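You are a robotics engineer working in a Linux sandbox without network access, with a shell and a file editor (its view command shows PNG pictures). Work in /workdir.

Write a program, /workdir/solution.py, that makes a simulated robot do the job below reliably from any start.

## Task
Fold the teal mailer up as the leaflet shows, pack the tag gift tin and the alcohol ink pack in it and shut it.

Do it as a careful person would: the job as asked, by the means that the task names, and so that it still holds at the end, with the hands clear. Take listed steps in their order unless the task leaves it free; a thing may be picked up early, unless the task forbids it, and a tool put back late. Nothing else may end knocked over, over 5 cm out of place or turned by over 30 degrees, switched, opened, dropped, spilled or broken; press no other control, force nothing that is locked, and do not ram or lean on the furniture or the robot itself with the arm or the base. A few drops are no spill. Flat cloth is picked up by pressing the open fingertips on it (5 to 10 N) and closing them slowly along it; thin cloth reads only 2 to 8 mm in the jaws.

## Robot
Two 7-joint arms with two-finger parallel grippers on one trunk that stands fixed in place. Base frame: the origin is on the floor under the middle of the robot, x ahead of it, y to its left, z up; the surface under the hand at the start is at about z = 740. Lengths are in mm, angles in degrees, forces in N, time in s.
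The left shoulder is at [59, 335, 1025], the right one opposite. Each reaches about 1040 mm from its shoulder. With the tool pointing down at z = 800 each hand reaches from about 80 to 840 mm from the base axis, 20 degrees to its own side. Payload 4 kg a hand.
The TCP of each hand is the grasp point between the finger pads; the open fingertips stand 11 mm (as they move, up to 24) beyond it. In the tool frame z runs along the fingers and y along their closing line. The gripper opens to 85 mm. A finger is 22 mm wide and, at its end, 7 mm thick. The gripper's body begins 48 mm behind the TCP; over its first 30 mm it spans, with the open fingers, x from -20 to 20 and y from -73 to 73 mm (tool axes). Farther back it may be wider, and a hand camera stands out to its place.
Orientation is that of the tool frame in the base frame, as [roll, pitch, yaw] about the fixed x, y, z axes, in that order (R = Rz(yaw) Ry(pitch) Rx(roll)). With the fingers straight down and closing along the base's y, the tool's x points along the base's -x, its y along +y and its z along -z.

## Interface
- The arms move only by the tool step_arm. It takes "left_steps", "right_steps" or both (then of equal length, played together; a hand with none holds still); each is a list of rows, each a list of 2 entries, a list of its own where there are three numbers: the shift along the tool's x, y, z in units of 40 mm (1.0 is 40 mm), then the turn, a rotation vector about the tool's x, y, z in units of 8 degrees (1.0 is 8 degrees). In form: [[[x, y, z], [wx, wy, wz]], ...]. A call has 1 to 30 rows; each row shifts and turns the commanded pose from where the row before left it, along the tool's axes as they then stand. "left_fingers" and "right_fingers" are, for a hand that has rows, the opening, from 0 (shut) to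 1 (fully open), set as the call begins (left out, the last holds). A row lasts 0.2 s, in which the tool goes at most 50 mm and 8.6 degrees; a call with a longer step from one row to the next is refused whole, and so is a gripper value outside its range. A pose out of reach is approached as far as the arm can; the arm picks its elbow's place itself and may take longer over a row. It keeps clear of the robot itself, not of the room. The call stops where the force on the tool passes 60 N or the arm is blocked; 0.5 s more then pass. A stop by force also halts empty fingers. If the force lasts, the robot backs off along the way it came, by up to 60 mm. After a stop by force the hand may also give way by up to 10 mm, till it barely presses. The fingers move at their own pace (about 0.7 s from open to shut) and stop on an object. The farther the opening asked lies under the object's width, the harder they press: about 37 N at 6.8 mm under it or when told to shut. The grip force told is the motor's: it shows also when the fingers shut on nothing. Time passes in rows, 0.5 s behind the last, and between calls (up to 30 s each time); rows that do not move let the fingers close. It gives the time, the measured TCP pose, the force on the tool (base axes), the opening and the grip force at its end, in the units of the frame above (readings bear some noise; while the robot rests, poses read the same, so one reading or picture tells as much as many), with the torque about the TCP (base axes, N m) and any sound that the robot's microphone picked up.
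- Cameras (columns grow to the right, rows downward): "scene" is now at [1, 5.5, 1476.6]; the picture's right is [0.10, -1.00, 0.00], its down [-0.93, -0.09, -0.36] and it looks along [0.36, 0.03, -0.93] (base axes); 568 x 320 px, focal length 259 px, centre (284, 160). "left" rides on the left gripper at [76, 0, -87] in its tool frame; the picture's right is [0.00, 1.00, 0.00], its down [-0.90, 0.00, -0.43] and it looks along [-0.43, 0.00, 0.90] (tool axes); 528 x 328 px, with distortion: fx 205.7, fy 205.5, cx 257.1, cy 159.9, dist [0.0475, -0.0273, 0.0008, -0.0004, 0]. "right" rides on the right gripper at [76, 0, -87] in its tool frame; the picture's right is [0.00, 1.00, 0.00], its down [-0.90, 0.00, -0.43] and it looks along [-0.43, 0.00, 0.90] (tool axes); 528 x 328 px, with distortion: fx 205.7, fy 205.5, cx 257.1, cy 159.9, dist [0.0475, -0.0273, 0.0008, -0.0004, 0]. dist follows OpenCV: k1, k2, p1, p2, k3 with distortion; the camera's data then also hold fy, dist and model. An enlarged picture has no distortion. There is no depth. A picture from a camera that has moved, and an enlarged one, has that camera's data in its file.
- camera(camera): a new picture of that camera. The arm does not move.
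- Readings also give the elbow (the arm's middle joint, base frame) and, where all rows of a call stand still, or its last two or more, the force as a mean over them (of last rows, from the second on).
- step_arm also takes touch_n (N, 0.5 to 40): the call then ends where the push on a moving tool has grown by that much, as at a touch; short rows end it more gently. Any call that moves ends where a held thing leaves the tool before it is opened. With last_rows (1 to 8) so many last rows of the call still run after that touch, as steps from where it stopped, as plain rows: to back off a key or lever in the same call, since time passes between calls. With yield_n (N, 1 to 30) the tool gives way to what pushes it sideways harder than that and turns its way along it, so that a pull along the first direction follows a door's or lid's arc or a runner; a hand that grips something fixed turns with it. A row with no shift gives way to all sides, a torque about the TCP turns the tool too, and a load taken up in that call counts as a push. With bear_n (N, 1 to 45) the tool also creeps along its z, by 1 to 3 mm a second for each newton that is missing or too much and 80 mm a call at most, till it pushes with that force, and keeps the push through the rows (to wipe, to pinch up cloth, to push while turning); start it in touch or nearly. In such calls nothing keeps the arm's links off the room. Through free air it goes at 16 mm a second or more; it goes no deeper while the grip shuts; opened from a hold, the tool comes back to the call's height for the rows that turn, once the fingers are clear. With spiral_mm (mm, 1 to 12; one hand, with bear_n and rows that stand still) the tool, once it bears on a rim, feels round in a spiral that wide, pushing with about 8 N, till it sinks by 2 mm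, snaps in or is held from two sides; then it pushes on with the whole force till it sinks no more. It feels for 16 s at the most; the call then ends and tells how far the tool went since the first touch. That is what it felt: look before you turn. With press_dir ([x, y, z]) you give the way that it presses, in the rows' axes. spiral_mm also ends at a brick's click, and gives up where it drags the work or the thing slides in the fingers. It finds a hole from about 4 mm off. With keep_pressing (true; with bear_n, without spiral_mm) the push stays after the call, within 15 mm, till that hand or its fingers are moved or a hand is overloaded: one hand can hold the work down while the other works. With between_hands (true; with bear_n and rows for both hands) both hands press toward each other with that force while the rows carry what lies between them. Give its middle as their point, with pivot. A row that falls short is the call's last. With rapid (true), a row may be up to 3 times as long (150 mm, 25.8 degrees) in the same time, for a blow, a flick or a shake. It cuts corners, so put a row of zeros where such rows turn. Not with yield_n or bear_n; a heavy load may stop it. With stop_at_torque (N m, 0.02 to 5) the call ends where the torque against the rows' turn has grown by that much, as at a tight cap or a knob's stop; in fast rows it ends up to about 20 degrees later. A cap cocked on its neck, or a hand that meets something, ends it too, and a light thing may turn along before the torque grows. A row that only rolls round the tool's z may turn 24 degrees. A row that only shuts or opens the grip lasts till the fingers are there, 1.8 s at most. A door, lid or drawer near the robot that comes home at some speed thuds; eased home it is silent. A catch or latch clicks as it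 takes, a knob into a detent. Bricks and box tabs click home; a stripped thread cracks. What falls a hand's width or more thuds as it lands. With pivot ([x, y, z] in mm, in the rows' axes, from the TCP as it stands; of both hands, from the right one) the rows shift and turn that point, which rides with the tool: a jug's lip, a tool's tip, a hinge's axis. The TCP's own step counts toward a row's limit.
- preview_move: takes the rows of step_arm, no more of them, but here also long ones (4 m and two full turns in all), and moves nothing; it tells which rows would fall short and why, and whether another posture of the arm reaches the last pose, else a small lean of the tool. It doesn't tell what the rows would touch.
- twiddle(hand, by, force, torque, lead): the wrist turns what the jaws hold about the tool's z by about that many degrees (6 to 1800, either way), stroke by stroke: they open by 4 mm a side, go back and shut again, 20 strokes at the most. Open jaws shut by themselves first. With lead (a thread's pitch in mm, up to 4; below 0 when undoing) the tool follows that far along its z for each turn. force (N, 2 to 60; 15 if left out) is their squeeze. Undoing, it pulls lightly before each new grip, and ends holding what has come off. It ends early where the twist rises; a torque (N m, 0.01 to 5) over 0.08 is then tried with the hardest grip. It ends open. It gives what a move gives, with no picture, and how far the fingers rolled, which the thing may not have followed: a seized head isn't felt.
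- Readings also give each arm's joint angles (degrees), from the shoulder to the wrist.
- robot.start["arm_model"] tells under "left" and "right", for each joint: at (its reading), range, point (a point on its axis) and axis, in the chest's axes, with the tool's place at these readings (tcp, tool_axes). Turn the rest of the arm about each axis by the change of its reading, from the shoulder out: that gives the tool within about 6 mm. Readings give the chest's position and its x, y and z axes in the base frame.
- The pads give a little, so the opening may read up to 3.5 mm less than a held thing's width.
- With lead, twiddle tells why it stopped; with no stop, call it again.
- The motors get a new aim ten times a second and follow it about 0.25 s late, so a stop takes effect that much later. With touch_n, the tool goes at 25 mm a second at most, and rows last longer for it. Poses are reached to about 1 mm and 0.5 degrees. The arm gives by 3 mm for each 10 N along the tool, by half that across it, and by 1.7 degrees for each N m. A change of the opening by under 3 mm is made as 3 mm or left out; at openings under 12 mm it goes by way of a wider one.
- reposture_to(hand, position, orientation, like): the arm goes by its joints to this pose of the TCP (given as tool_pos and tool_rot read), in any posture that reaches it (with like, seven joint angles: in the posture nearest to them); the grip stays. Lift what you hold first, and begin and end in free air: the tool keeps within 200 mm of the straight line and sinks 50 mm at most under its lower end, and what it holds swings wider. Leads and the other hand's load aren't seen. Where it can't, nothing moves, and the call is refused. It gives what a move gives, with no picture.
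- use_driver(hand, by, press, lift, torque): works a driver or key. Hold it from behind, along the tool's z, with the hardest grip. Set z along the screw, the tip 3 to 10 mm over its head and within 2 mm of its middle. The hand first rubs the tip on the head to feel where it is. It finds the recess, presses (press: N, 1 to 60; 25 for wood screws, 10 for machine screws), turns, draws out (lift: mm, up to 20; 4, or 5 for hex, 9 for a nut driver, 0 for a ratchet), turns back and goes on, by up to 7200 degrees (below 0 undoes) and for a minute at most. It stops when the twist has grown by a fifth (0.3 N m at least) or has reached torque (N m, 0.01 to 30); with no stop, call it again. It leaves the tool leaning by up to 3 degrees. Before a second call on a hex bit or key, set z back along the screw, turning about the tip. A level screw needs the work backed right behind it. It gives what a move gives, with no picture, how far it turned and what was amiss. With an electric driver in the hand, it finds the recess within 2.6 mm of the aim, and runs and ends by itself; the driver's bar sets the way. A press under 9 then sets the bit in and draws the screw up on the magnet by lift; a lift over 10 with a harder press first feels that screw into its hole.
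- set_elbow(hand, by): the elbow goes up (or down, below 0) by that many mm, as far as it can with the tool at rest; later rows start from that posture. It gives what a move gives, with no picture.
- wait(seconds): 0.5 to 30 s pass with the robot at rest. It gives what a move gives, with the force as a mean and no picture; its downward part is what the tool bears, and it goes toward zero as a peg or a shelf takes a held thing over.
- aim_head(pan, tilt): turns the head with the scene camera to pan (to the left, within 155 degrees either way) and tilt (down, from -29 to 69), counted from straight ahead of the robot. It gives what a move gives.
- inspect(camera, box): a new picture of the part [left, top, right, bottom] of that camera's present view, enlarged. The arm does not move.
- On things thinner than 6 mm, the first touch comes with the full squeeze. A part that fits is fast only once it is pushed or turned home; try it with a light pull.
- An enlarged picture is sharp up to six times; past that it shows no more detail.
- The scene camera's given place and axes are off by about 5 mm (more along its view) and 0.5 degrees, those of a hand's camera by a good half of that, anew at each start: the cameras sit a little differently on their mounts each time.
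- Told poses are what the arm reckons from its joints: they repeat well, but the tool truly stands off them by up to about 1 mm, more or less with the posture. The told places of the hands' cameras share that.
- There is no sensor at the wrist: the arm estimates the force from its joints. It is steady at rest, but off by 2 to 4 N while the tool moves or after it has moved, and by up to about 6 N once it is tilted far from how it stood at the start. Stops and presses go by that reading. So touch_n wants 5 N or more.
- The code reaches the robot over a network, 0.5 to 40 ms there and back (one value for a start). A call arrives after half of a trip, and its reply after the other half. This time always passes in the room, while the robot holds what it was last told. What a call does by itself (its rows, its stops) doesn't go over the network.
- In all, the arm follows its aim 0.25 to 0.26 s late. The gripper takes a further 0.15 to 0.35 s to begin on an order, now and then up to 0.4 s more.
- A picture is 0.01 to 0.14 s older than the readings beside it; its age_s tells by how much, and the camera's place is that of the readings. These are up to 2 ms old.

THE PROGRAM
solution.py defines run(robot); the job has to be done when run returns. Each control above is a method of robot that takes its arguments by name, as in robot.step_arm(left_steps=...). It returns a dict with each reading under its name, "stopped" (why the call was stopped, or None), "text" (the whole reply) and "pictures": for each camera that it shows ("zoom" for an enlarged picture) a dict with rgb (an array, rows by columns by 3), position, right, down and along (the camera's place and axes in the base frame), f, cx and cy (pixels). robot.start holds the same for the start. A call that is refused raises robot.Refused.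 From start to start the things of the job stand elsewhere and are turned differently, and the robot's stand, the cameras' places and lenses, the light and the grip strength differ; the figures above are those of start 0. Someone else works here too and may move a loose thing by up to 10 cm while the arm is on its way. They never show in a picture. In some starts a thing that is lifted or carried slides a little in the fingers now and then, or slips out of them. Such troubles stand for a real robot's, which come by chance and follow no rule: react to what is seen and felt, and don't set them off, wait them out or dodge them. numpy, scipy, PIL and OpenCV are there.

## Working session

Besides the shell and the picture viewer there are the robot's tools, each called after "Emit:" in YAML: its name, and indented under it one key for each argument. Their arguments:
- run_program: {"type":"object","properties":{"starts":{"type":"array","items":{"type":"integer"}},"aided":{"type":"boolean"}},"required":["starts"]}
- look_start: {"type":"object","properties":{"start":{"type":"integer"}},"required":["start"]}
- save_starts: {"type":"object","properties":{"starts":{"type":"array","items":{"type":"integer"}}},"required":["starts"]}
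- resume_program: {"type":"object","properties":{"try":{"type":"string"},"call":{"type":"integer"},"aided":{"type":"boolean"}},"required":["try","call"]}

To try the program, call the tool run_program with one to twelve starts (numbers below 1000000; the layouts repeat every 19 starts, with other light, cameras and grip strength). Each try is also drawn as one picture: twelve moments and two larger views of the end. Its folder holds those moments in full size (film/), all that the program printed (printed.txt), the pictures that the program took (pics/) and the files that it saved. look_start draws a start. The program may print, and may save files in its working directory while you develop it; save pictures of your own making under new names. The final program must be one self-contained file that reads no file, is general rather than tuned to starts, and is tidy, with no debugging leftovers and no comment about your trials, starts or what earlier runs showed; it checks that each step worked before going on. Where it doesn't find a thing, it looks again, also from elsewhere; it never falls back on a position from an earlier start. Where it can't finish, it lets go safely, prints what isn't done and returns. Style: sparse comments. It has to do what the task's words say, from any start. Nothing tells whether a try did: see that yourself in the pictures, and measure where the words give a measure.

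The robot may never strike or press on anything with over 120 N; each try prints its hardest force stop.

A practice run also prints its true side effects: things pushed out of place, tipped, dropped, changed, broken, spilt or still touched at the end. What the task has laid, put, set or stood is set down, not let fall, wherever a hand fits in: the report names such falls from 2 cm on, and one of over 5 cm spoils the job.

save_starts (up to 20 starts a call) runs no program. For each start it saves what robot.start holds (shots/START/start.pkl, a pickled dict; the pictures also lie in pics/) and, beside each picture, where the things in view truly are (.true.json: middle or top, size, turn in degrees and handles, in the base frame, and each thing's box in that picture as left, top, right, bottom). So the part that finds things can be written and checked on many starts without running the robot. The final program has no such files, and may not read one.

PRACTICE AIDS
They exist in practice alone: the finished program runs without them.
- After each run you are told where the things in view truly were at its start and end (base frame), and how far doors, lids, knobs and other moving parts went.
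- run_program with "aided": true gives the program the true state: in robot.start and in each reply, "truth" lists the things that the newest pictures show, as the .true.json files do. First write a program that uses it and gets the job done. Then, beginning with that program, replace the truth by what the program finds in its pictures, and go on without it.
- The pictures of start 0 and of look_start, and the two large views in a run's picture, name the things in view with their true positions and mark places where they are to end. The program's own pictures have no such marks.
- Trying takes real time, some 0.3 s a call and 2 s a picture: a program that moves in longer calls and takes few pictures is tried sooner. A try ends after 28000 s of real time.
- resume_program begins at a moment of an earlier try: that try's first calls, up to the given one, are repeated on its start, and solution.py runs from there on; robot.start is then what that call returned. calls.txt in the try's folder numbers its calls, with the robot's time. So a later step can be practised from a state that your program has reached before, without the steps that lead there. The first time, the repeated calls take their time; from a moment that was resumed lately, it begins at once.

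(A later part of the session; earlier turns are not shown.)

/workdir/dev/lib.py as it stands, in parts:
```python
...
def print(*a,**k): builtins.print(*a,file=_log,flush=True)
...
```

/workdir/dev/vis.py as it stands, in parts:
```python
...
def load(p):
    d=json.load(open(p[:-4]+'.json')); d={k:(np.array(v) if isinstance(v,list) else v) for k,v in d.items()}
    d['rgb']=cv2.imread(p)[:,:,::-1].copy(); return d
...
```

View /workdir/view/a.png

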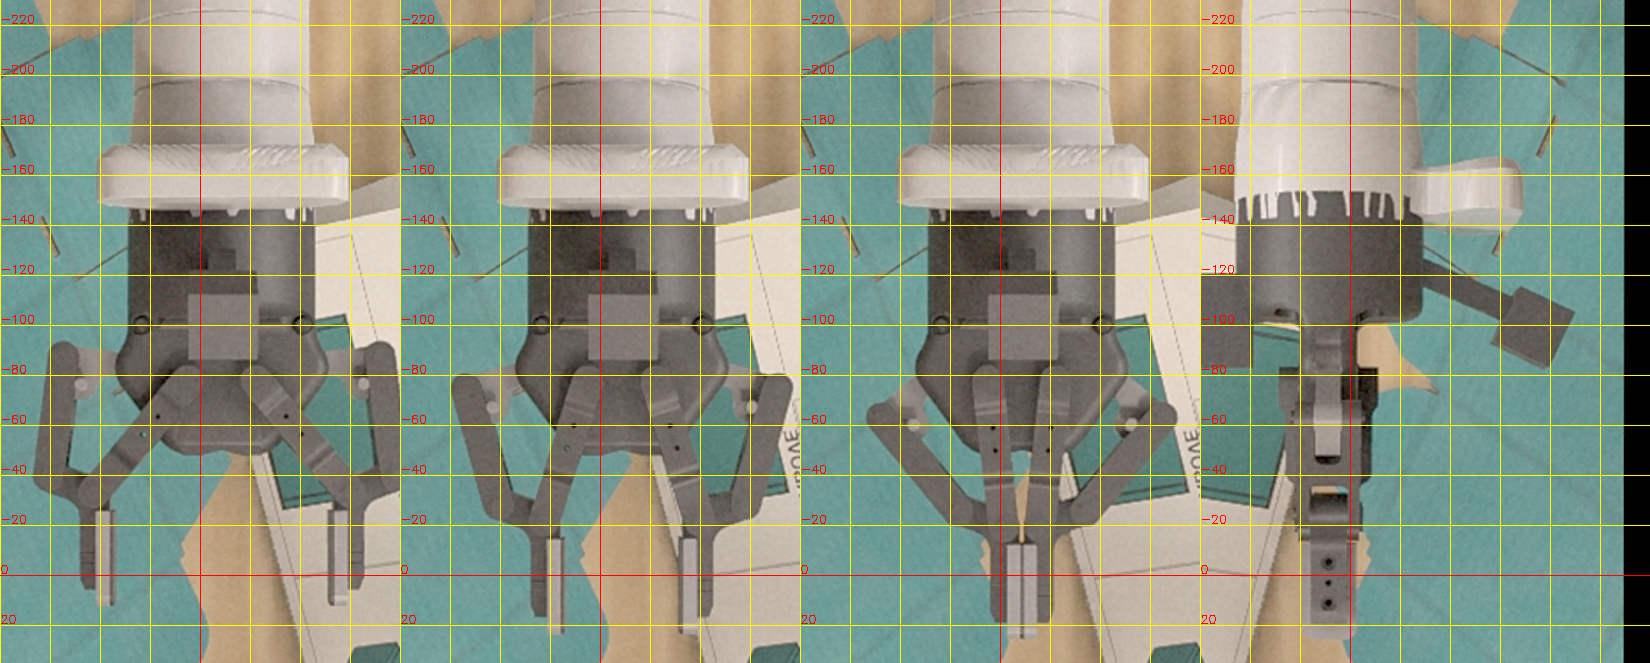

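View /workdir/view/b.png

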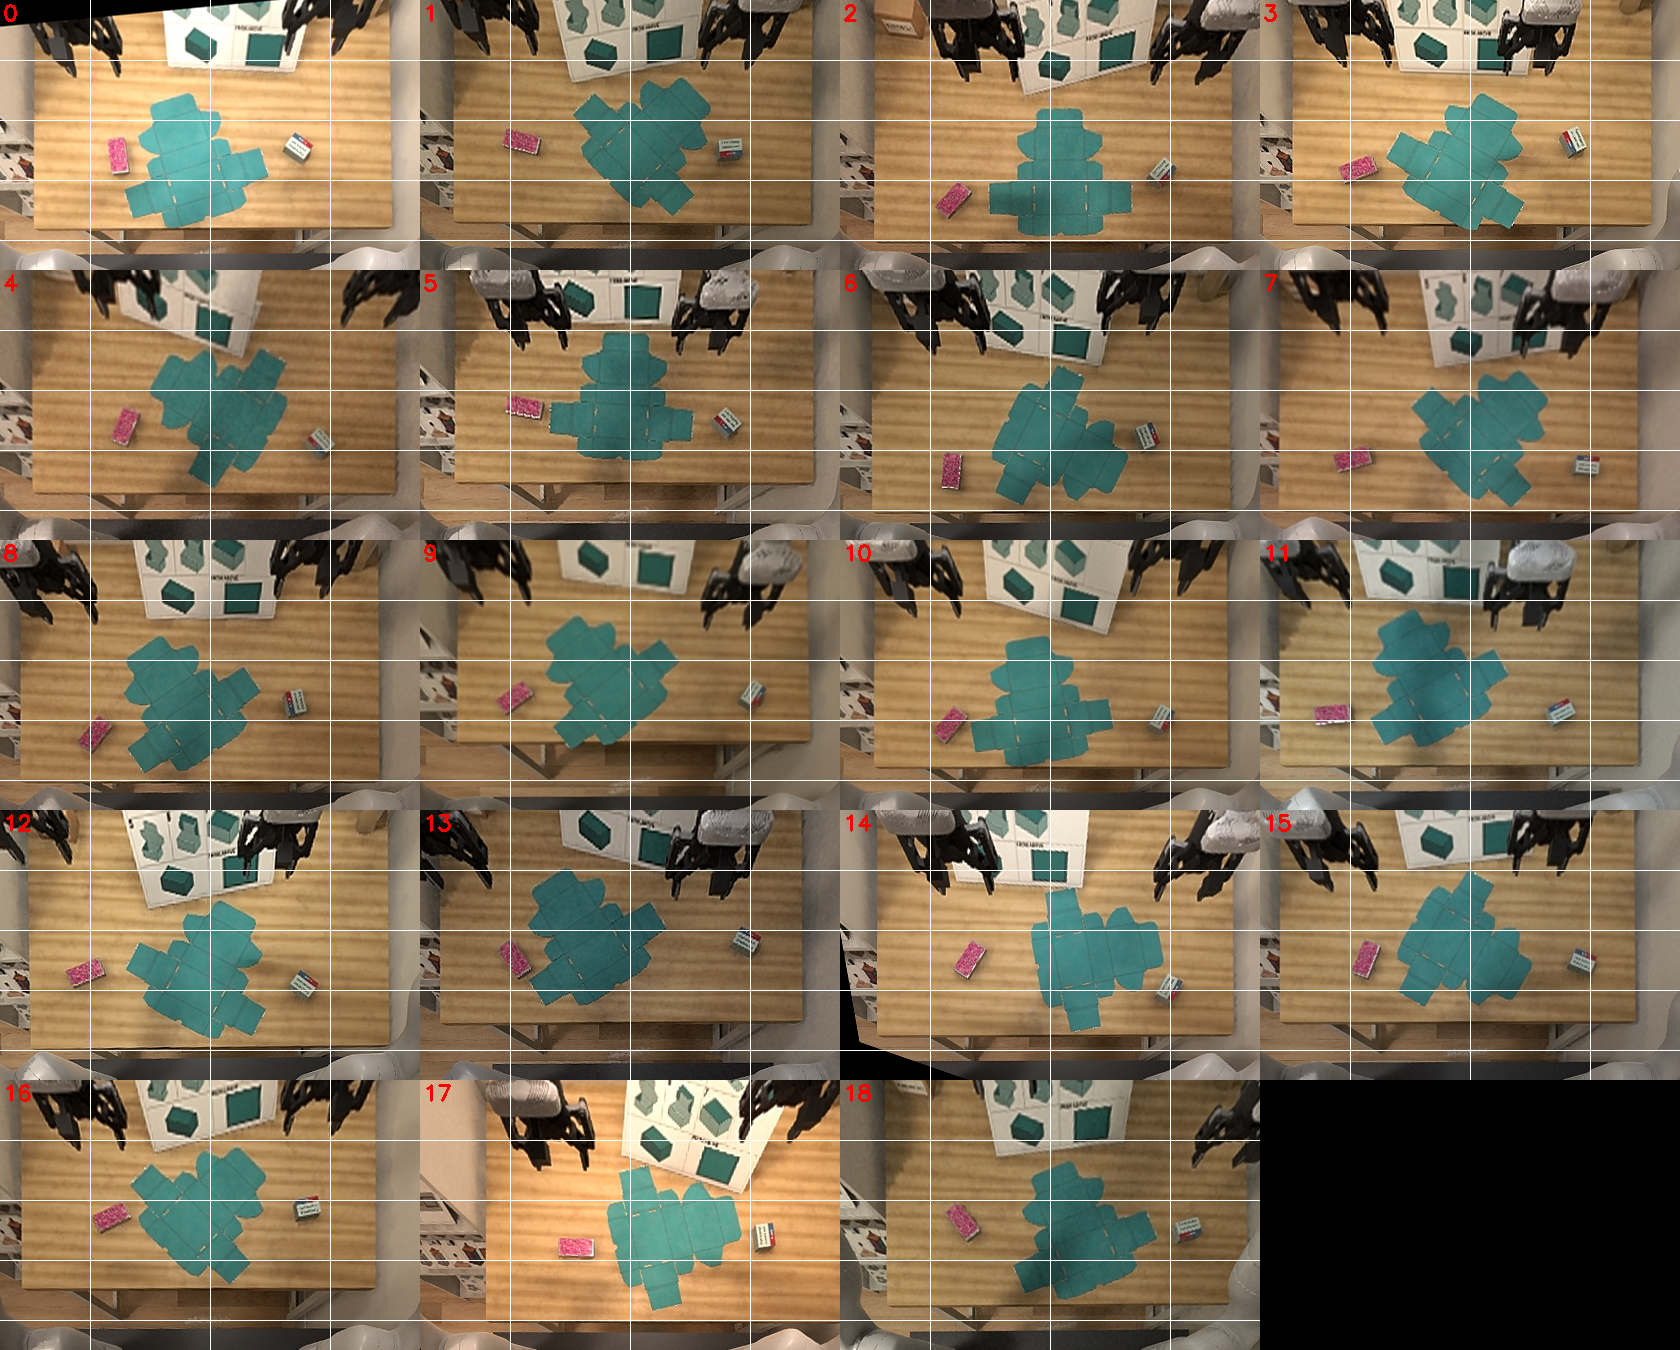

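```bash
cd /workdir; ls; ls dev runs; cat dev/lib.py; cat dev/e3.py; cat dev/lg; cat dev/sh.py; cat dev/vis.py; cat dev/kin.py
```

```text
dev
pics
runs
shots
solution.py
start0
view
dev:
e1.py
e2.py
e3.py
e4.py
kin.py
lg
lib.py
sh.py
vis.py

runs:
002_start1
003_start5
004_start5
005_start5
006_start5
007_start5
008_start5
009_start5
010_start5
011_start5
012_start5
013_start5
014_start4
import numpy as np, cv2, time, pickle
from scipy.spatial.transform import Rotation as Rot, Slerp
np.set_printoptions(precision=1, suppress=True, linewidth=200)
A=lambda *a: np.array(a,float)
def unit(v): v=np.asarray(v,float); return v/np.linalg.norm(v)
def rot(axis,deg): return Rot.from_rotvec(unit(axis)*np.radians(deg)).as_matrix()
X,Y,Z=np.eye(3)
def T(R=np.eye(3),p=(0,0,0)):
    M=np.eye(4); M[:3,:3]=R; M[:3,3]=p; return M
def frame(z,y):
    z=unit(z); y=unit(np.asarray(y,float)-z*np.dot(y,z)); return np.column_stack([np.cross(y,z),y,z])
def between(a,b,s):
    w=Rot.from_matrix(a[:3,:3].T@b[:3,:3]).as_rotvec()
    return T(a[:3,:3]@Rot.from_rotvec(w*s).as_matrix(),a[:3,3]+(b[:3,3]-a[:3,3])*s)
def gap(a,b):
    return np.linalg.norm(a[:3,3]-b[:3,3]),np.degrees(Rot.from_matrix(a[:3,:3].T@b[:3,:3]).magnitude())
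H=('left','right')
class Bot:
    def __init__(s,robot):
        s.r=robot; s.last=robot.start; s.cmd={h:s.pose(h) for h in H}; s.n=0
    def pose(s,h): return T(Rot.from_euler('xyz',s.last[h+'_tool_rot'],degrees=True).as_matrix(),s.last[h+'_tool_pos'])
    def force(s,h): return np.array(s.last[h+'_ft_force'])
    def rows(s,h,path):
        out=[]; c=s.cmd[h]
        for q in path:
            d=np.linalg.inv(c)@q
            out.append([(d[:3,3]/40).tolist(),(np.degrees(Rot.from_matrix(d[:3,:3]).as_rotvec())/8).tolist()]); c=q
        return out
    def go(s,left=None,right=None,v=35,w=7,lf=None,rf=None,hold=0,**kw):
        ways={h:([p] if isinstance(p,np.ndarray) else list(p)) for h,p in zip(H,(left,right)) if p is not None}
        for h,f in zip(H,(lf,rf)):
            if f is not None and h not in ways: ways[h]=[s.cmd[h]]
        n=max(map(len,ways.values()))
        for h in ways: ways[h]=[s.cmd[h]]+ways[h]+[ways[h][-1]]*(n-len(ways[h]))
        paths={h:[] for h in ways}
        for i in range(n):
            k=max(1,*[int(np.ceil(max(g[0]/v,g[1]/w)-1e-6)) for g in (gap(x[i],x[i+1]) for x in ways.values())])
            for h,x in ways.items(): paths[h]+=[between(x[i],x[i+1],j/k) for j in range(1,k+1)]
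        for h in paths: paths[h]+=[paths[h][-1]]*hold
        N=len(next(iter(paths.values())))
        for i in range(0,N,30):
            a={h+'_steps':s.rows(h,p[i:i+30]) for h,p in paths.items()}
            for h,f in zip(H,(lf,rf)):
                if f is not None: a[h+'_fingers']=float(np.clip(f/85,0,1))
            s.last=s.r.step_arm(**a,**kw); s.n+=1
            for h,p in paths.items(): s.cmd[h]=p[i:i+30][-1]
            for l in s.last['text'].split('\n'):
                if not any(l.startswith(k) for k in ('clock','left_','right_','left joints','right joints','chest','head','truth','stops so far')): print('  TEXT',l[:300])
                if 'out of reach' in l: s.cmd[l.split()[0]]=s.pose(l.split()[0])
            if s.last['stopped']:
                print('  STOP',s.last['stopped'])
                for h in paths: s.cmd[h]=s.pose(h)
                return False
        return True
    def show(s,tag,M=np.eye(4)):
        Mi=np.linalg.inv(M)
        print(tag,'t=%.1f'%s.last['clock'],*['| %s p%s e%s F%s w%.1f'%(h[0],(Mi@s.pose(h))[:3,3],Mi[:3,:3]@(s.pose(h)-s.cmd[h])[:3,3],Mi[:3,:3]@s.force(h),s.last[h+'_gripper_width']) for h in H])
def truth(r): return {t['name']:t for t in r.get('truth',[])} if not isinstance(r.get('truth'),dict) else {t['name']:t for t in r['truth']['things']}
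def mframe(t):
    m=t['teal mailer']; return T(rot(Z,m['yaw']),[m['centre'][0],m['centre'][1],740])
DOWN=frame(-Z,Y)
TIP=24.2
def project(pic,P):
    d=np.asarray(P,float)-pic['position']; z=d@pic['along']; x=d@pic['right']/z; y=d@pic['down']/z
    if 'dist' in pic:
        k1,k2,p1,p2,k3=pic['dist']; r=x*x+y*y; g=1+r*(k1+r*(k2+r*k3))
        x,y=x*g+2*p1*x*y+p2*(r+2*x*x),y*g+p1*(r+2*y*y)+2*p2*x*y
    return np.stack([pic['cx']+pic['f']*x,pic['cy']+pic.get('fy',pic['f'])*y],-1)
def at(M,R,p,off=(0,0,TIP)): return M@T(R,np.asarray(p,float)-R@np.asarray(off,float))
def short(n): return ''.join(w[0] for w in n.split()[2:]).upper() if n not in('teal mailer lid',) else 'LID'
def peek(b,tag,M,r=200,c=(0,20,40)):
    if not hasattr(b,'sc'): b.sc=b.r.camera(camera='scene')['pictures']['scene']
    q=project(b.sc,(M@[*c,1])[:3]); k=r*b.sc['f']/np.linalg.norm(M[:3,3]-b.sc['position'])
    box=[int(max(0,q[0]-k)),int(max(0,q[1]-k*.563)),int(min(568,q[0]+k)),int(min(320,q[1]+k*.563))]
    r=b.r.inspect(camera='scene',box=box); t=truth(r)
    if getattr(b,'full',True): t.update(truth(b.r.camera(camera='scene'))) if False else None
    s=' '.join('%s=%.0f'%(short(n),x['now']) for n,x in sorted(t.items()) if "now" in x and abs(x["now"])>1.5)
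    if 'teal mailer' in t:
        m=t['teal mailer']; s+=' M%s yaw%d tilt%d'%((np.linalg.inv(M)@[*m['centre'],1])[:3],m['yaw'],m['tilt'])
    print(" >>",tag,s); return t
import builtins
_log=open('log.txt','w')
def print(*a,**k): builtins.print(*a,file=_log,flush=True)
def angles(b,cam,tag,M):
    t=truth(b.r.camera(camera=cam))
    s=' '.join('%s=%.0f'%(short(n),x['now']) for n,x in sorted(t.items()) if 'now' in x and abs(x['now'])>1.5)
    if 'teal mailer' in t:
        m=t['teal mailer']; s+=' M%s yaw%d tilt%d'%((np.linalg.inv(M)@[*m['centre'],1])[:3],m['yaw'],m['tilt'])
    print(" >>",tag,s); return t
def ff(b,tag,M): return angles(b,'right','%s F%s e%s'%(tag,M[:3,:3].T@b.force('right'),M[:3,:3].T@(b.pose('right')-b.cmd['right'])[:3,3]),M)
def run(robot):
    b=Bot(robot); M=mframe(truth(robot.camera(camera='left')))
    off=A(0,-7,TIP); u=45
    def arc(a,s=10,be=None):
        be=np.clip(70-a,0,30) if be is None else be
        R=rot(X,be)@frame(-Z,-Y); c,n=np.cos(np.radians(a)),np.sin(np.radians(a))
        rad=A(0,-c,n); E=A(u,-56.5,1.35)+68*rad-1.35*A(0,n,c)
        return at(M,R,E+s*R[:,2] if a+be<90 else E-s*rad,off)
    b.go(right=T(p=M[:3,:3]@[0,-30,70])@arc(0))
    b.go(right=T(p=M[:3,:3]@[0,-20,0])@arc(-8),v=10,hold=2)
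    b.go(right=arc(-8),v=5,hold=3); ff(b,'below',M)
    cur=-8
    for a in (0,5,10,15,20,30,45,60,75,90,105,120,135,150):
        b.go(right=[arc(x) for x in np.linspace(cur,a,2+int(abs(a-cur)/6))[1:]],v=8,hold=3); t=ff(b,'up%d'%a,M); cur=a
        if a==30 and t['teal mailer front wall']['now']<10: return
        if a in (30,60,90,120,135,150):
            for x in (a-10,a-20,a-30,a-45,a-60):
                if x<-5: break
                b.go(right=[arc(y) for y in np.linspace(cur,x,3)[1:]],v=8,hold=3); ff(b,'   back%d'%x,M); cur=x
    b.go(right=[arc(x) for x in range(90,10,-15)],v=20)
    robot.wait(seconds=10); angles(b,'right','10s',M)
    robot.wait(seconds=30); angles(b,'right','40s',M)
#!/bin/bash
d=$(ls -d /workdir/runs/* | sort -V | tail -1); [ -n "$1" ] && [ "$1" != "-" ] && d=$(ls -d /workdir/runs/$1*|tail -1)
cat $d/log.txt | cut -c1-220 | sed 's/  */ /g; s/\[ /[/g'; cat $d/printed.txt | tail -15
import sys,glob
sys.path.insert(0,'/workdir/dev')
from vis import sheet
run=sys.argv[1]; pat=sys.argv[2] if len(sys.argv)>2 else '*'
d=sorted(glob.glob('/workdir/runs/%s*'%('' if run=='-' else run)),key=lambda x:int(x.split('/')[-1].split('_')[0]))[-1]
f=sorted(sum([glob.glob(d+'/pics/'+p+'.png') for p in pat.split(',')],[]))
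f=[x for x in f if not x.split('/')[-1].startswith('000_')]
if len(sys.argv)>5: f=eval('f[%s]'%sys.argv[5])
print(d,len(f))
sheet(f,'/workdir/view/a.png',int(sys.argv[3]) if len(sys.argv)>3 else 3,float(sys.argv[4]) if len(sys.argv)>4 else 1)
import json,glob,cv2,numpy as np
def load(p):
    d=json.load(open(p[:-4]+'.json')); d={k:(np.array(v) if isinstance(v,list) else v) for k,v in d.items()}
    d['rgb']=cv2.imread(p)[:,:,::-1].copy(); return d
def project(pic,P):
    d=np.asarray(P,float)-pic['position']; z=d@pic['along']; x=d@pic['right']/z; y=d@pic['down']/z
    if 'dist' in pic:
        k1,k2,p1,p2,k3=pic['dist']; r=x*x+y*y; g=1+r*(k1+r*(k2+r*k3))
        x,y=x*g+2*p1*x*y+p2*(r+2*x*x),y*g+p1*(r+2*y*y)+2*p2*x*y
    return np.stack([pic['cx']+pic['f']*x,pic['cy']+pic.get('fy',pic['f'])*y],-1)
def ortho(pic,M,u0,u1,v0,v1,s,h=2.5):
    u,v=np.meshgrid(np.arange(u0,u1,1/s),np.arange(v1,v0,-1/s))
    P=np.stack([u,v,0*u+h],-1)@M[:3,:3].T+M[:3,3]
    q=(project(pic,P)-0.5).astype('f4')
    return cv2.remap(pic['rgb'],q[...,0],q[...,1],cv2.INTER_CUBIC)
def sheet(files,out,cols=3,scale=1):
    ims=[cv2.imread(f) for f in files]
    h=max(i.shape[0] for i in ims); w=max(i.shape[1] for i in ims)
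    o=[]
    for f,i in zip(files,ims):
        c=np.zeros((h,w,3),'u1'); c[:i.shape[0],:i.shape[1]]=i
        cv2.putText(c,f.split('/')[-1][:-4],(4,14),0,0.5,(0,255,255),1); o.append(c)
    while len(o)%cols: o.append(o[0]*0)
    im=np.vstack([np.hstack(o[i:i+cols]) for i in range(0,len(o),cols)])
    cv2.imwrite(out,cv2.resize(im,None,fx=scale,fy=scale,interpolation=cv2.INTER_AREA if scale<1 else cv2.INTER_CUBIC))
import numpy as np, pickle
from scipy.spatial.transform import Rotation as Rot
class Arm:
    def __init__(s,start,h):
        m=start['arm_model'][h]; s.h=h; s.at=np.array(m['at']); s.rng=np.array(m['range'])
        s.C=np.eye(4); s.C[:3,3]=start['chest position']
        s.p=np.array(m['point']); s.a=np.array(m['axis']); s.a/=np.linalg.norm(s.a,axis=1)[:,None]
        s.T0=np.eye(4); s.T0[:3,:3]=Rot.from_matrix(np.array(m['tool_axes']).T).as_matrix(); s.T0[:3,3]=m['tcp']
        s.K=[np.array([[0,-a[2],a[1]],[a[2],0,-a[0]],[-a[1],a[0],0]]) for a in s.a]
    def fk(s,q):
        M=s.C.copy(); P=[];Ax=[]
        for i,d in enumerate(np.radians(q-s.at)):
            P.append(M[:3,:3]@s.p[i]+M[:3,3]); Ax.append(M[:3,:3]@s.a[i])
            E=np.eye(4); K=s.K[i]; E[:3,:3]=np.eye(3)+np.sin(d)*K+(1-np.cos(d))*K@K; E[:3,3]=s.p[i]-E[:3,:3]@s.p[i]; M=M@E
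        return M@s.T0,np.array(P),np.array(Ax)
    def ik(s,G,q,n=40,pull=0.15):
        q=np.array(q,float); lo,hi=s.rng.T; mid=(lo+hi)/2; half=(hi-lo)/2
        for it in range(n):
            M,P,Ax=s.fk(q)
            e=np.r_[G[:3,3]-M[:3,3],300*Rot.from_matrix(G[:3,:3]@M[:3,:3].T).as_rotvec()]
            J=np.vstack([np.cross(Ax,M[:3,3]-P).T,300*Ax.T])
            Ji=J.T@np.linalg.inv(J@J.T+100*np.eye(6))
            x=(q-mid)/half; g=-np.sign(x)*np.maximum(abs(x)-0.8,0)*2
            el=np.r_[np.cross(Ax[:3],P[3]-P[:3])[:,2],0,0,0,0]/400*pull
            k=min(1,60/max(np.linalg.norm(e),1e-9))
            dq=Ji@e*k+(np.eye(7)-Ji@J)@(g+el)*(0.5 if it<n-5 else 0)
            q=np.clip(q+np.degrees(dq),lo,hi)
        M,P,_=s.fk(q)
        return q,np.linalg.norm(G[:3,3]-M[:3,3])+5*np.degrees(Rot.from_matrix(G[:3,:3]@M[:3,:3].T).magnitude()),P
```

View /workdir/start0/pics/000_scene.png

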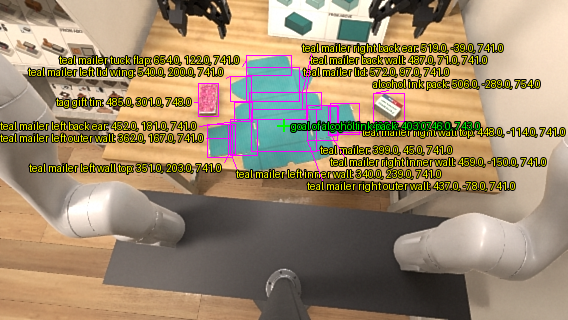

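```bash
cd /workdir; cat shots/0/pics/*scene*.true.json | python3 -c "
import json,sys
d=json.load(sys.stdin)
for t in (d if isinstance(d,list) else d.get('things',d)): print(t)
"; ls view shots/0/pics runs/013_start5 runs/012_start5; cat dev/e2.py | head -60
```

```text
{'name': 'teal mailer', 'centre': [399.0, 45.0, 741.0], 'size': [186.0, 113.0, 3.0], 'yaw': -73.0, 'tilt': 0, 'foot_top_z': [740.0, 743.0], 'box': [251, 109, 316, 151]}
{'name': 'tag gift tin', 'centre': [485.0, 301.0, 748.0], 'size': [117.0, 57.0, 17.0], 'yaw': 7.0, 'tilt': 0, 'foot_top_z': [740.0, 757.0], 'box': [198, 83, 218, 116]}
{'name': 'teal mailer inside', 'top': [403.0, 46.0, 743.0], 'size': [142.0, 86.0], 'yaw': -73.0}
{'name': 'alcohol ink pack', 'centre': [506.0, -289.0, 754.0], 'size': [74.0, 55.0, 28.0], 'yaw': 54.0, 'tilt': 0, 'foot_top_z': [740.0, 768.0], 'box': [373, 93, 404, 121]}
{'name': 'teal mailer left lid wing', 'centre': [540.0, 200.0, 741.0], 'handles': [[543.0, 229.0, 741.0]], 'moves': 'turns', 'axis': [0.96, 0.29, 0.0], 'pivot': [546.0, 175.0, 741.0], 'now': 0.0, 'shut_open': [90.0, 0.0], 'box': [230, 76, 251, 101]}
{'name': 'teal mailer left back ear', 'centre': [452.0, 181.0, 741.0], 'handles': [[442.0, 198.0, 741.0]], 'moves': 'turns', 'axis': [0.96, 0.29, 0.0], 'pivot': [461.0, 157.0, 741.0], 'now': 0.0, 'shut_open': [90.0, 0.0], 'box': [234, 102, 252, 121]}
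{'name': 'teal mailer right inner wall', 'centre': [459.0, -150.0, 741.0], 'handles': [[466.0, -175.0, 741.0]], 'moves': 'turns', 'axis': [-0.96, -0.29, 0.0], 'pivot': [449.0, -117.0, 741.0], 'now': 0.0, 'shut_open': [90.0, 0.0], 'box': [330, 103, 359, 134]}
{'name': 'teal mailer left wall top', 'centre': [351.0, 203.0, 741.0], 'moves': 'turns', 'axis': [0.96, 0.29, 0.0], 'pivot': [352.0, 200.0, 741.0], 'now': 0.0, 'shut_open': [90.0, 0.0], 'box': [228, 124, 235, 154]}
{'name': 'teal mailer left outer wall', 'centre': [362.0, 167.0, 741.0], 'moves': 'turns', 'axis': [0.96, 0.29, 0.0], 'pivot': [372.0, 134.0, 741.0], 'now': -0.0, 'shut_open': [90.0, 0.0], 'box': [230, 119, 257, 155]}
{'name': 'teal mailer left inner wall', 'centre': [340.0, 239.0, 741.0], 'handles': [[332.0, 264.0, 741.0]], 'moves': 'turns', 'axis': [0.96, 0.29, 0.0], 'pivot': [350.0, 206.0, 741.0], 'now': 0.0, 'shut_open': [90.0, 0.0], 'box': [207, 124, 232, 157]}
{'name': 'teal mailer right wall top', 'centre': [448.0, -114.0, 741.0], 'moves': 'turns', 'axis': [-0.96, -0.29, 0.0], 'pivot': [447.0, -111.0, 741.0], 'now': 0.0, 'shut_open': [90.0, 0.0], 'box': [328, 106, 338, 135]}
{'name': 'teal mailer lid', 'centre': [572.0, 97.0, 741.0], 'moves': 'turns', 'axis': [0.29, -0.96, 0.0], 'pivot': [519.0, 81.0, 741.0], 'now': -0.0, 'shut_open': [90.0, 0.0], 'box': [246, 67, 299, 101]}
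{'name': 'teal mailer back wall', 'centre': [487.0, 71.0, 741.0], 'moves': 'turns', 'axis': [0.29, -0.96, 0.0], 'pivot': [453.0, 61.0, 741.0], 'now': -0.0, 'shut_open': [90.0, 0.0], 'box': [249, 92, 306, 119]}
{'name': 'teal mailer right outer wall', 'centre': [437.0, -78.0, 741.0], 'moves': 'turns', 'axis': [-0.96, -0.29, 0.0], 'pivot': [427.0, -45.0, 741.0], 'now': -0.0, 'shut_open': [90.0, 0.0], 'box': [307, 105, 337, 140]}
{'name': 'teal mailer right back ear', 'centre': [519.0, -39.0, 741.0], 'handles': [[521.0, -59.0, 741.0]], 'moves': 'turns', 'axis': [-0.96, -0.29, 0.0], 'pivot': [513.0, -15.0, 741.0], 'now': 0.0, 'shut_open': [90.0, 0.0], 'box': [302, 92, 321, 109]}
{'name': 'teal mailer tuck flap', 'centre': [654.0, 122.0, 741.0], 'handles': [[676.0, 129.0, 741.0]], 'moves': 'turns', 'axis': [0.29, -0.96, 0.0], 'pivot': [624.0, 113.0, 741.0], 'now': -0.0, 'shut_open': [90.0, 0.0], 'box': [246, 55, 291, 75]}
runs/012_start5:
calls.txt
film
film.png
log.txt
pics
printed.txt
solution.py

runs/013_start5:
calls.txt
film
film.png
log.txt
pics
printed.txt
solution.py

shots/0/pics:
000_left.json
000_left.png
000_left.true.json
000_right.json
000_right.png
000_right.true.json
000_scene.json
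000_scene.png
000_scene.true.json

view:
a.png
b.png
def run(robot):
    b=Bot(robot); t=truth(robot.start); M=mframe(t)
    D=frame(-Z,-X)   # camera toward front (-v)
    E=rot(Z,-20)@frame(-Z,-Y)   # camera toward +u
    E=frame(-Z,-Y)
    RL=rot(X,-30)@D
    b.go(left=at(M,RL,[-20,20,120]),right=at(M,D,[100,-180,120]),lf=85,rf=0)
    b.go(left=at(M,RL,[15,20,14],(0,0,11)))
    b.go(left=at(M,RL,[15,20,-14],(0,0,11)),v=4,hold=1); b.show('press',M)
    b.go(right=at(M,E,[30,-160,60]))
    u=25
    for name,tilt,push,down in (('pad',3,5,0),('pad',3,9,0),('pad',8,9,0),('back',0,9,0),('back',-4,9,0),('back',3,9,0)):
        R=rot(X,tilt)@E
        if name=='back': off=A(0,-7,TIP); f=0
        else: off=A(0,42.5,11); f=85
        print('==',name,'tilt',tilt,'push',push)
        b.go(right=at(M,R,[u,-140,25],off),v=10,rf=f,hold=2)
        b.go(right=at(M,R,[u,-130,4],off),v=10)
        b.go(right=at(M,R,[u,-130,-1.5],off),v=3,hold=1); b.show('table',M)
        hh=(np.linalg.inv(M)@b.pose('right')@[*off,1])[2]-0.4; print('hh',hh)
        t=angles(b,'right','pre',M); dv=(np.linalg.inv(M)@[*t['teal mailer']['centre'],1])[1] if 'teal mailer' in t else 0
        b.go(right=at(M,R,[u,-125+dv+push,hh],off),v=3,hold=1); b.show('push',M)
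        r=68.5-push
        for a in (3,6,10,16,25):
            c,s=np.cos(np.radians(a)),np.sin(np.radians(a))
            b.go(right=at(M,R,[u,-56.5+dv-r*c,hh+68*s],off),v=4,hold=0); t=angles(b,'right','lift%d F%s'%(a,M[:3,:3].T@b.force('right')),M)
            if a>5 and t.get('teal mailer front wall',{'now':9})['now']<1.5: break
        b.go(right=at(M,R,[u,-145,30],off),v=10,hold=1); angles(b,'right','free',M)
```

```bash
cd /workdir; python3 - <<'E'
import json,glob
for s in range(19):
    t={}
    for f in glob.glob(f'shots/{s}/pics/*.true.json'):
        d=json.load(open(f))
        for x in (d if isinstance(d,list) else d.get('things',d)): t[x['name']]=x
    print(s,*['%s %s %s'%(n[:5],[int(a) for a in t[n]['centre'][:2]],int(t[n]['yaw'])) for n in ('teal mailer','tag gift tin','alcohol ink pack') if n in t],[n for n in t if not n.startswith(('teal','tag','alc'))])
E
dev/lg 012 | head -30; cat runs/012_start5/solution.py | sed -n '/^def run/,$p' | head -30
```

```text
0 teal  [399, 45] -73 tag g [485, 301] 7 alcoh [506, -289] 54 []
1 teal  [476, -12] -135 tag g [508, 356] 76 alcoh [485, -325] -85 []
2 teal  [346, -35] -89 tag g [335, 317] 138 alcoh [421, -365] -41 []
3 teal  [394, 47] -120 tag g [424, 364] -69 alcoh [513, -338] -155 []
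4 teal  [493, -87] -30 tag g [460, 277] -22 alcoh [404, -349] -136 []
5 teal  [501, 32] -93 tag g [541, 350] -101 alcoh [487, -311] -136 []
6 teal  [455, 28] 154 tag g [332, 317] 175 alcoh [437, -321] 22 []
7 teal  [414, -1] -135 tag g [366, 387] 106 alcoh [348, -377] 85 []
8 teal  [404, 59] -55 tag g [352, 383] 142 alcoh [450, -270] -167 []
9 teal  [510, 47] -51 tag g [492, 387] 127 alcoh [495, -405] -34 []
10 teal  [390, 22] -80 tag g [386, 327] -40 alcoh [401, -374] -28 []
11 teal  [475, 105] -61 tag g [412, 453] -84 alcoh [415, -292] 117 []
12 teal  [391, 36] -118 tag g [443, 395] 111 alcoh [393, -314] 53 ['mailer leaflet']
13 teal  [523, 114] -58 tag g [503, 381] -147 alcoh [549, -365] 62 []
14 teal  [501, -71] -169 tag g [496, 270] -32 alcoh [393, -383] -28 []
15 teal  [580, 77] 150 tag g [503, 342] 158 alcoh [488, -371] 67 []
16 teal  [515, 68] -135 tag g [531, 330] 116 alcoh [556, -318] 101 []
17 teal  [477, -61] -166 tag g [439, 183] 88 alcoh [472, -430] 8 ['mailer leaflet']
18 teal  [422, -121] -68 tag g [517, 280] -142 alcoh [480, -449] -75 []
drag 40 t=7.0 | l p[0.1 -38.4 13.8] e[0.1 1.6 1.3] F[-0.6 2.7 5.7] w85.3 | r p[200.8 -179.4 174.7] e[0.8 0.6 0.5] F[-1.5 -1.2 -0.4] w0.0
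 >> dragged M[0.4 -26. 2. ] yaw-93 tilt0
drag 40 t=12.8 | l p[0.9 -35. 9.5] e[0.9 5. 5.5] F[0.9 5.2 10.3] w88.1 | r p[200.4 -153.4 174.7] e[0.8 0.6 0.5] F[-1.4 -1.2 -0.5] w0.0
 TEXT stopped in row 1 (left hand): the held thing left the tool; the commanded pose is now the measured one
 STOP stopped in row 1 (left hand): the held thing left the tool; the commanded pose is now the measured one
 >> dragged M[0.9 -36. 1. ] yaw-93 tilt0
drag 40 t=16.6 | l p[0.3 -38.4 13.9] e[0.3 1.6 2.9] F[-0.2 2.8 4.8] w85.3 | r p[199.4 -117.4 174.7] e[0.7 0.6 0.5] F[-1.5 -1.3 -0.5] w0.0
 >> dragged M[0.2 -22. 2. ] yaw-94 tilt0
drag 26 t=20.6 | l p[0.4 -23.5 13.7] e[0.4 2.4 2.7] F[-0.5 2.5 5.9] w85.7 | r p[200.9 -91.9 174.7] e[0.7 0.6 0.5] F[-1.2 -1.1 -0.5] w0.0
 >> dragged M[1.2 -17. 2. ] yaw-94 tilt0
drag 9 t=24.2 | l p[0.4 -6.2 13.7] e[0.4 2.8 2.7] F[-1.4 3.6 5.5] w85.7 | r p[199.8 -74.9 174.7] e[0.8 0.6 0.5] F[-1.2 -1. -0.5] w0.0
 >> dragged M[-0.6 -6.1 2. ] yaw-94 tilt0
press t=28.6 | l p[0.2 25.3 17.3] e[0.2 -0.2 9.8] F[-3.7 -6.2 22.2] w85.7 | r p[200.3 -69.1 174.9] e[0.7 0.4 0.7] F[-1.2 -1.4 -0.6] w0.0
below t=34.9 | l p[0.4 25.4 17.3] e[0.4 -0.1 9.8] F[-3.6 -5.9 22. ] w85.7 | r p[46.8 -150.8 6.4] e[1.3 2.2 0.6] F[-0.1 -0.3 -0.3] w0.0
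 >> below M[1. 0.1 1. ] yaw-94 tilt0
 >> up-5 F[0.8 -8.6 -3.6] e[2. -1.8 -0.6] FW=6 M[0.7 4.1 1. ] yaw-93 tilt0
 >> up0 F[0.4 -6.4 -2.9] e[1.8 -0.7 -0.9] FW=11 M[0.7 4.1 1. ] yaw-93 tilt0
 >> up5 F[1.1 -4.9 -2.8] e[1.3 -0. -1. ] FW=14 M[0.7 4.1 2. ] yaw-93 tilt0
 >> up10 F[-1.2 -4.7 -2.6] e[1.4 0.5 -1.2] FW=17 M[0.6 5.1 2. ] yaw-93 tilt1
 >> up15 F[1.2 -1.7 -1.3] e[0.9 2.1 0.1] FW=2 M[0.7 4.1 1. ] yaw-93 tilt0
 >> up20 F[-0.5 -1.5 -0.8] e[0.3 1.3 0.1] FW=2 M[0.7 4.1 1. ] yaw-93 tilt0
 >> free20 F[0. -1.7 8.9] e[0.8 1.7 3.4] M[0.7 4.1 1. ] yaw-93 tilt0
 >> up30 F[0.1 -0.4 -1.7] e[0.2 1.9 0.6] M[0.7 4.1 1. ] yaw-93 tilt0
 >> up45 F[-0.2 -1. -1.4] e[0.1 1.3 0.7] M[0.7 4.1 1. ] yaw-93 tilt0
 >> free45 F[3.5 -3.9 18.1] e[0.3 0.1 7.9] BW=2 FW=-8 M[0.7 4.1 4. ] yaw-93 tilt2
 >> up60 F[0.3 -0.3 -1.5] e[0. 1. 0.4] M[0.7 4.1 1. ] yaw-93 tilt0
 >> push75 F[-0.1 -1.4 -0.4] e[-0.2 1.1 0.2] M[0.7 4.1 1. ] yaw-93 tilt0
 >> free75 F[0.6 -2.5 11.3] e[-1.3 0.4 4.5] M[0.7 4.1 2. ] yaw-93 tilt0
 >> push90 F[-1. -3.1 -0.2] e[0.4 1.7 0.7] M[0.7 4.1 1. ] yaw-93 tilt0
 >> free90 F[1. -2. 11.2] e[-0.9 0.5 4.1] M[0.7 4.1 2. ] yaw-93 tilt0
def run(robot):
    b=Bot(robot); t=truth(robot.start); M=mframe(t)
    D=frame(-Z,-X)   # camera toward front (-v)
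    RL=rot(X,-30)@D
    b.go(left=at(M,D,[-20,20,120]),right=at(M,D,[200,-180,150]),lf=85,rf=0)
    M0=M.copy()
    for dz,v in ((1.5,4),(-7,4),(0,20),(0,8),(0,8)):
        off=(0,0,11); R=D; d=min(40,110+(np.linalg.inv(M0)@M)[1,3])
        if d<6: break
        b.go(left=at(M,R,[0,0,12],off))
        b.go(left=at(M,R,[0,0,dz],off),v=4)
        b.go(left=at(M,R,[0,-d,dz],off),v=v,hold=1); b.show('drag %.0f'%d,M)
        b.go(left=at(M,R,[0,-d,12],off))
        t=angles(b,'left','dragged',M); M=mframe(t)
    if (np.linalg.inv(M0)@M)[1,3]>-95: return
    b.go(left=at(M,RL,[0,20,14],(0,0,11)),lf=85,hold=3)
    b.go(left=at(M,RL,[0,20,-2],(0,0,11)),v=4,hold=1); b.show('press',M)
    R=rot(Y,15)@rot(X,15)@frame(-Z,-Y); off=A(0,-7,TIP); u=40
    b.go(right=at(M,R,[u,-150,60],off))
    b.go(right=at(M,R,[u,-140,-15],off),v=10,hold=2); b.show('below',M); angles(b,'right','below',M)
    def arc(a,r): return at(M,R,[u,-56.5-r*np.cos(np.radians(a))-1.5*np.sin(np.radians(a)),1.3+r*np.sin(np.radians(a))-1.5*np.cos(np.radians(a))],off)
    b.go(right=arc(-12,64),v=5,hold=2)
    for a in (-5,0,5,10,15,20,30,45,60):
        b.go(right=arc(a,64),v=5,hold=3); ff(b,'up%d'%a,M)
        if a in (20,45):
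            b.go(right=[arc(x,64) for x in range(a,-12,-8)],v=10,hold=3); ff(b,'free%d'%a,M)
            b.go(right=[arc(x,64) for x in range(-10,a,8)],v=10)
    for a in (75,90,105,120,135,150):
        b.go(right=[arc(x,57) for x in range(45,a+1,15)],v=15,hold=3); ff(b,'push%d'%a,M)
        b.go(right=[arc(x,60) for x in range(a,-1,-15)],v=20,hold=3); ff(b,'free%d'%a,M)
```

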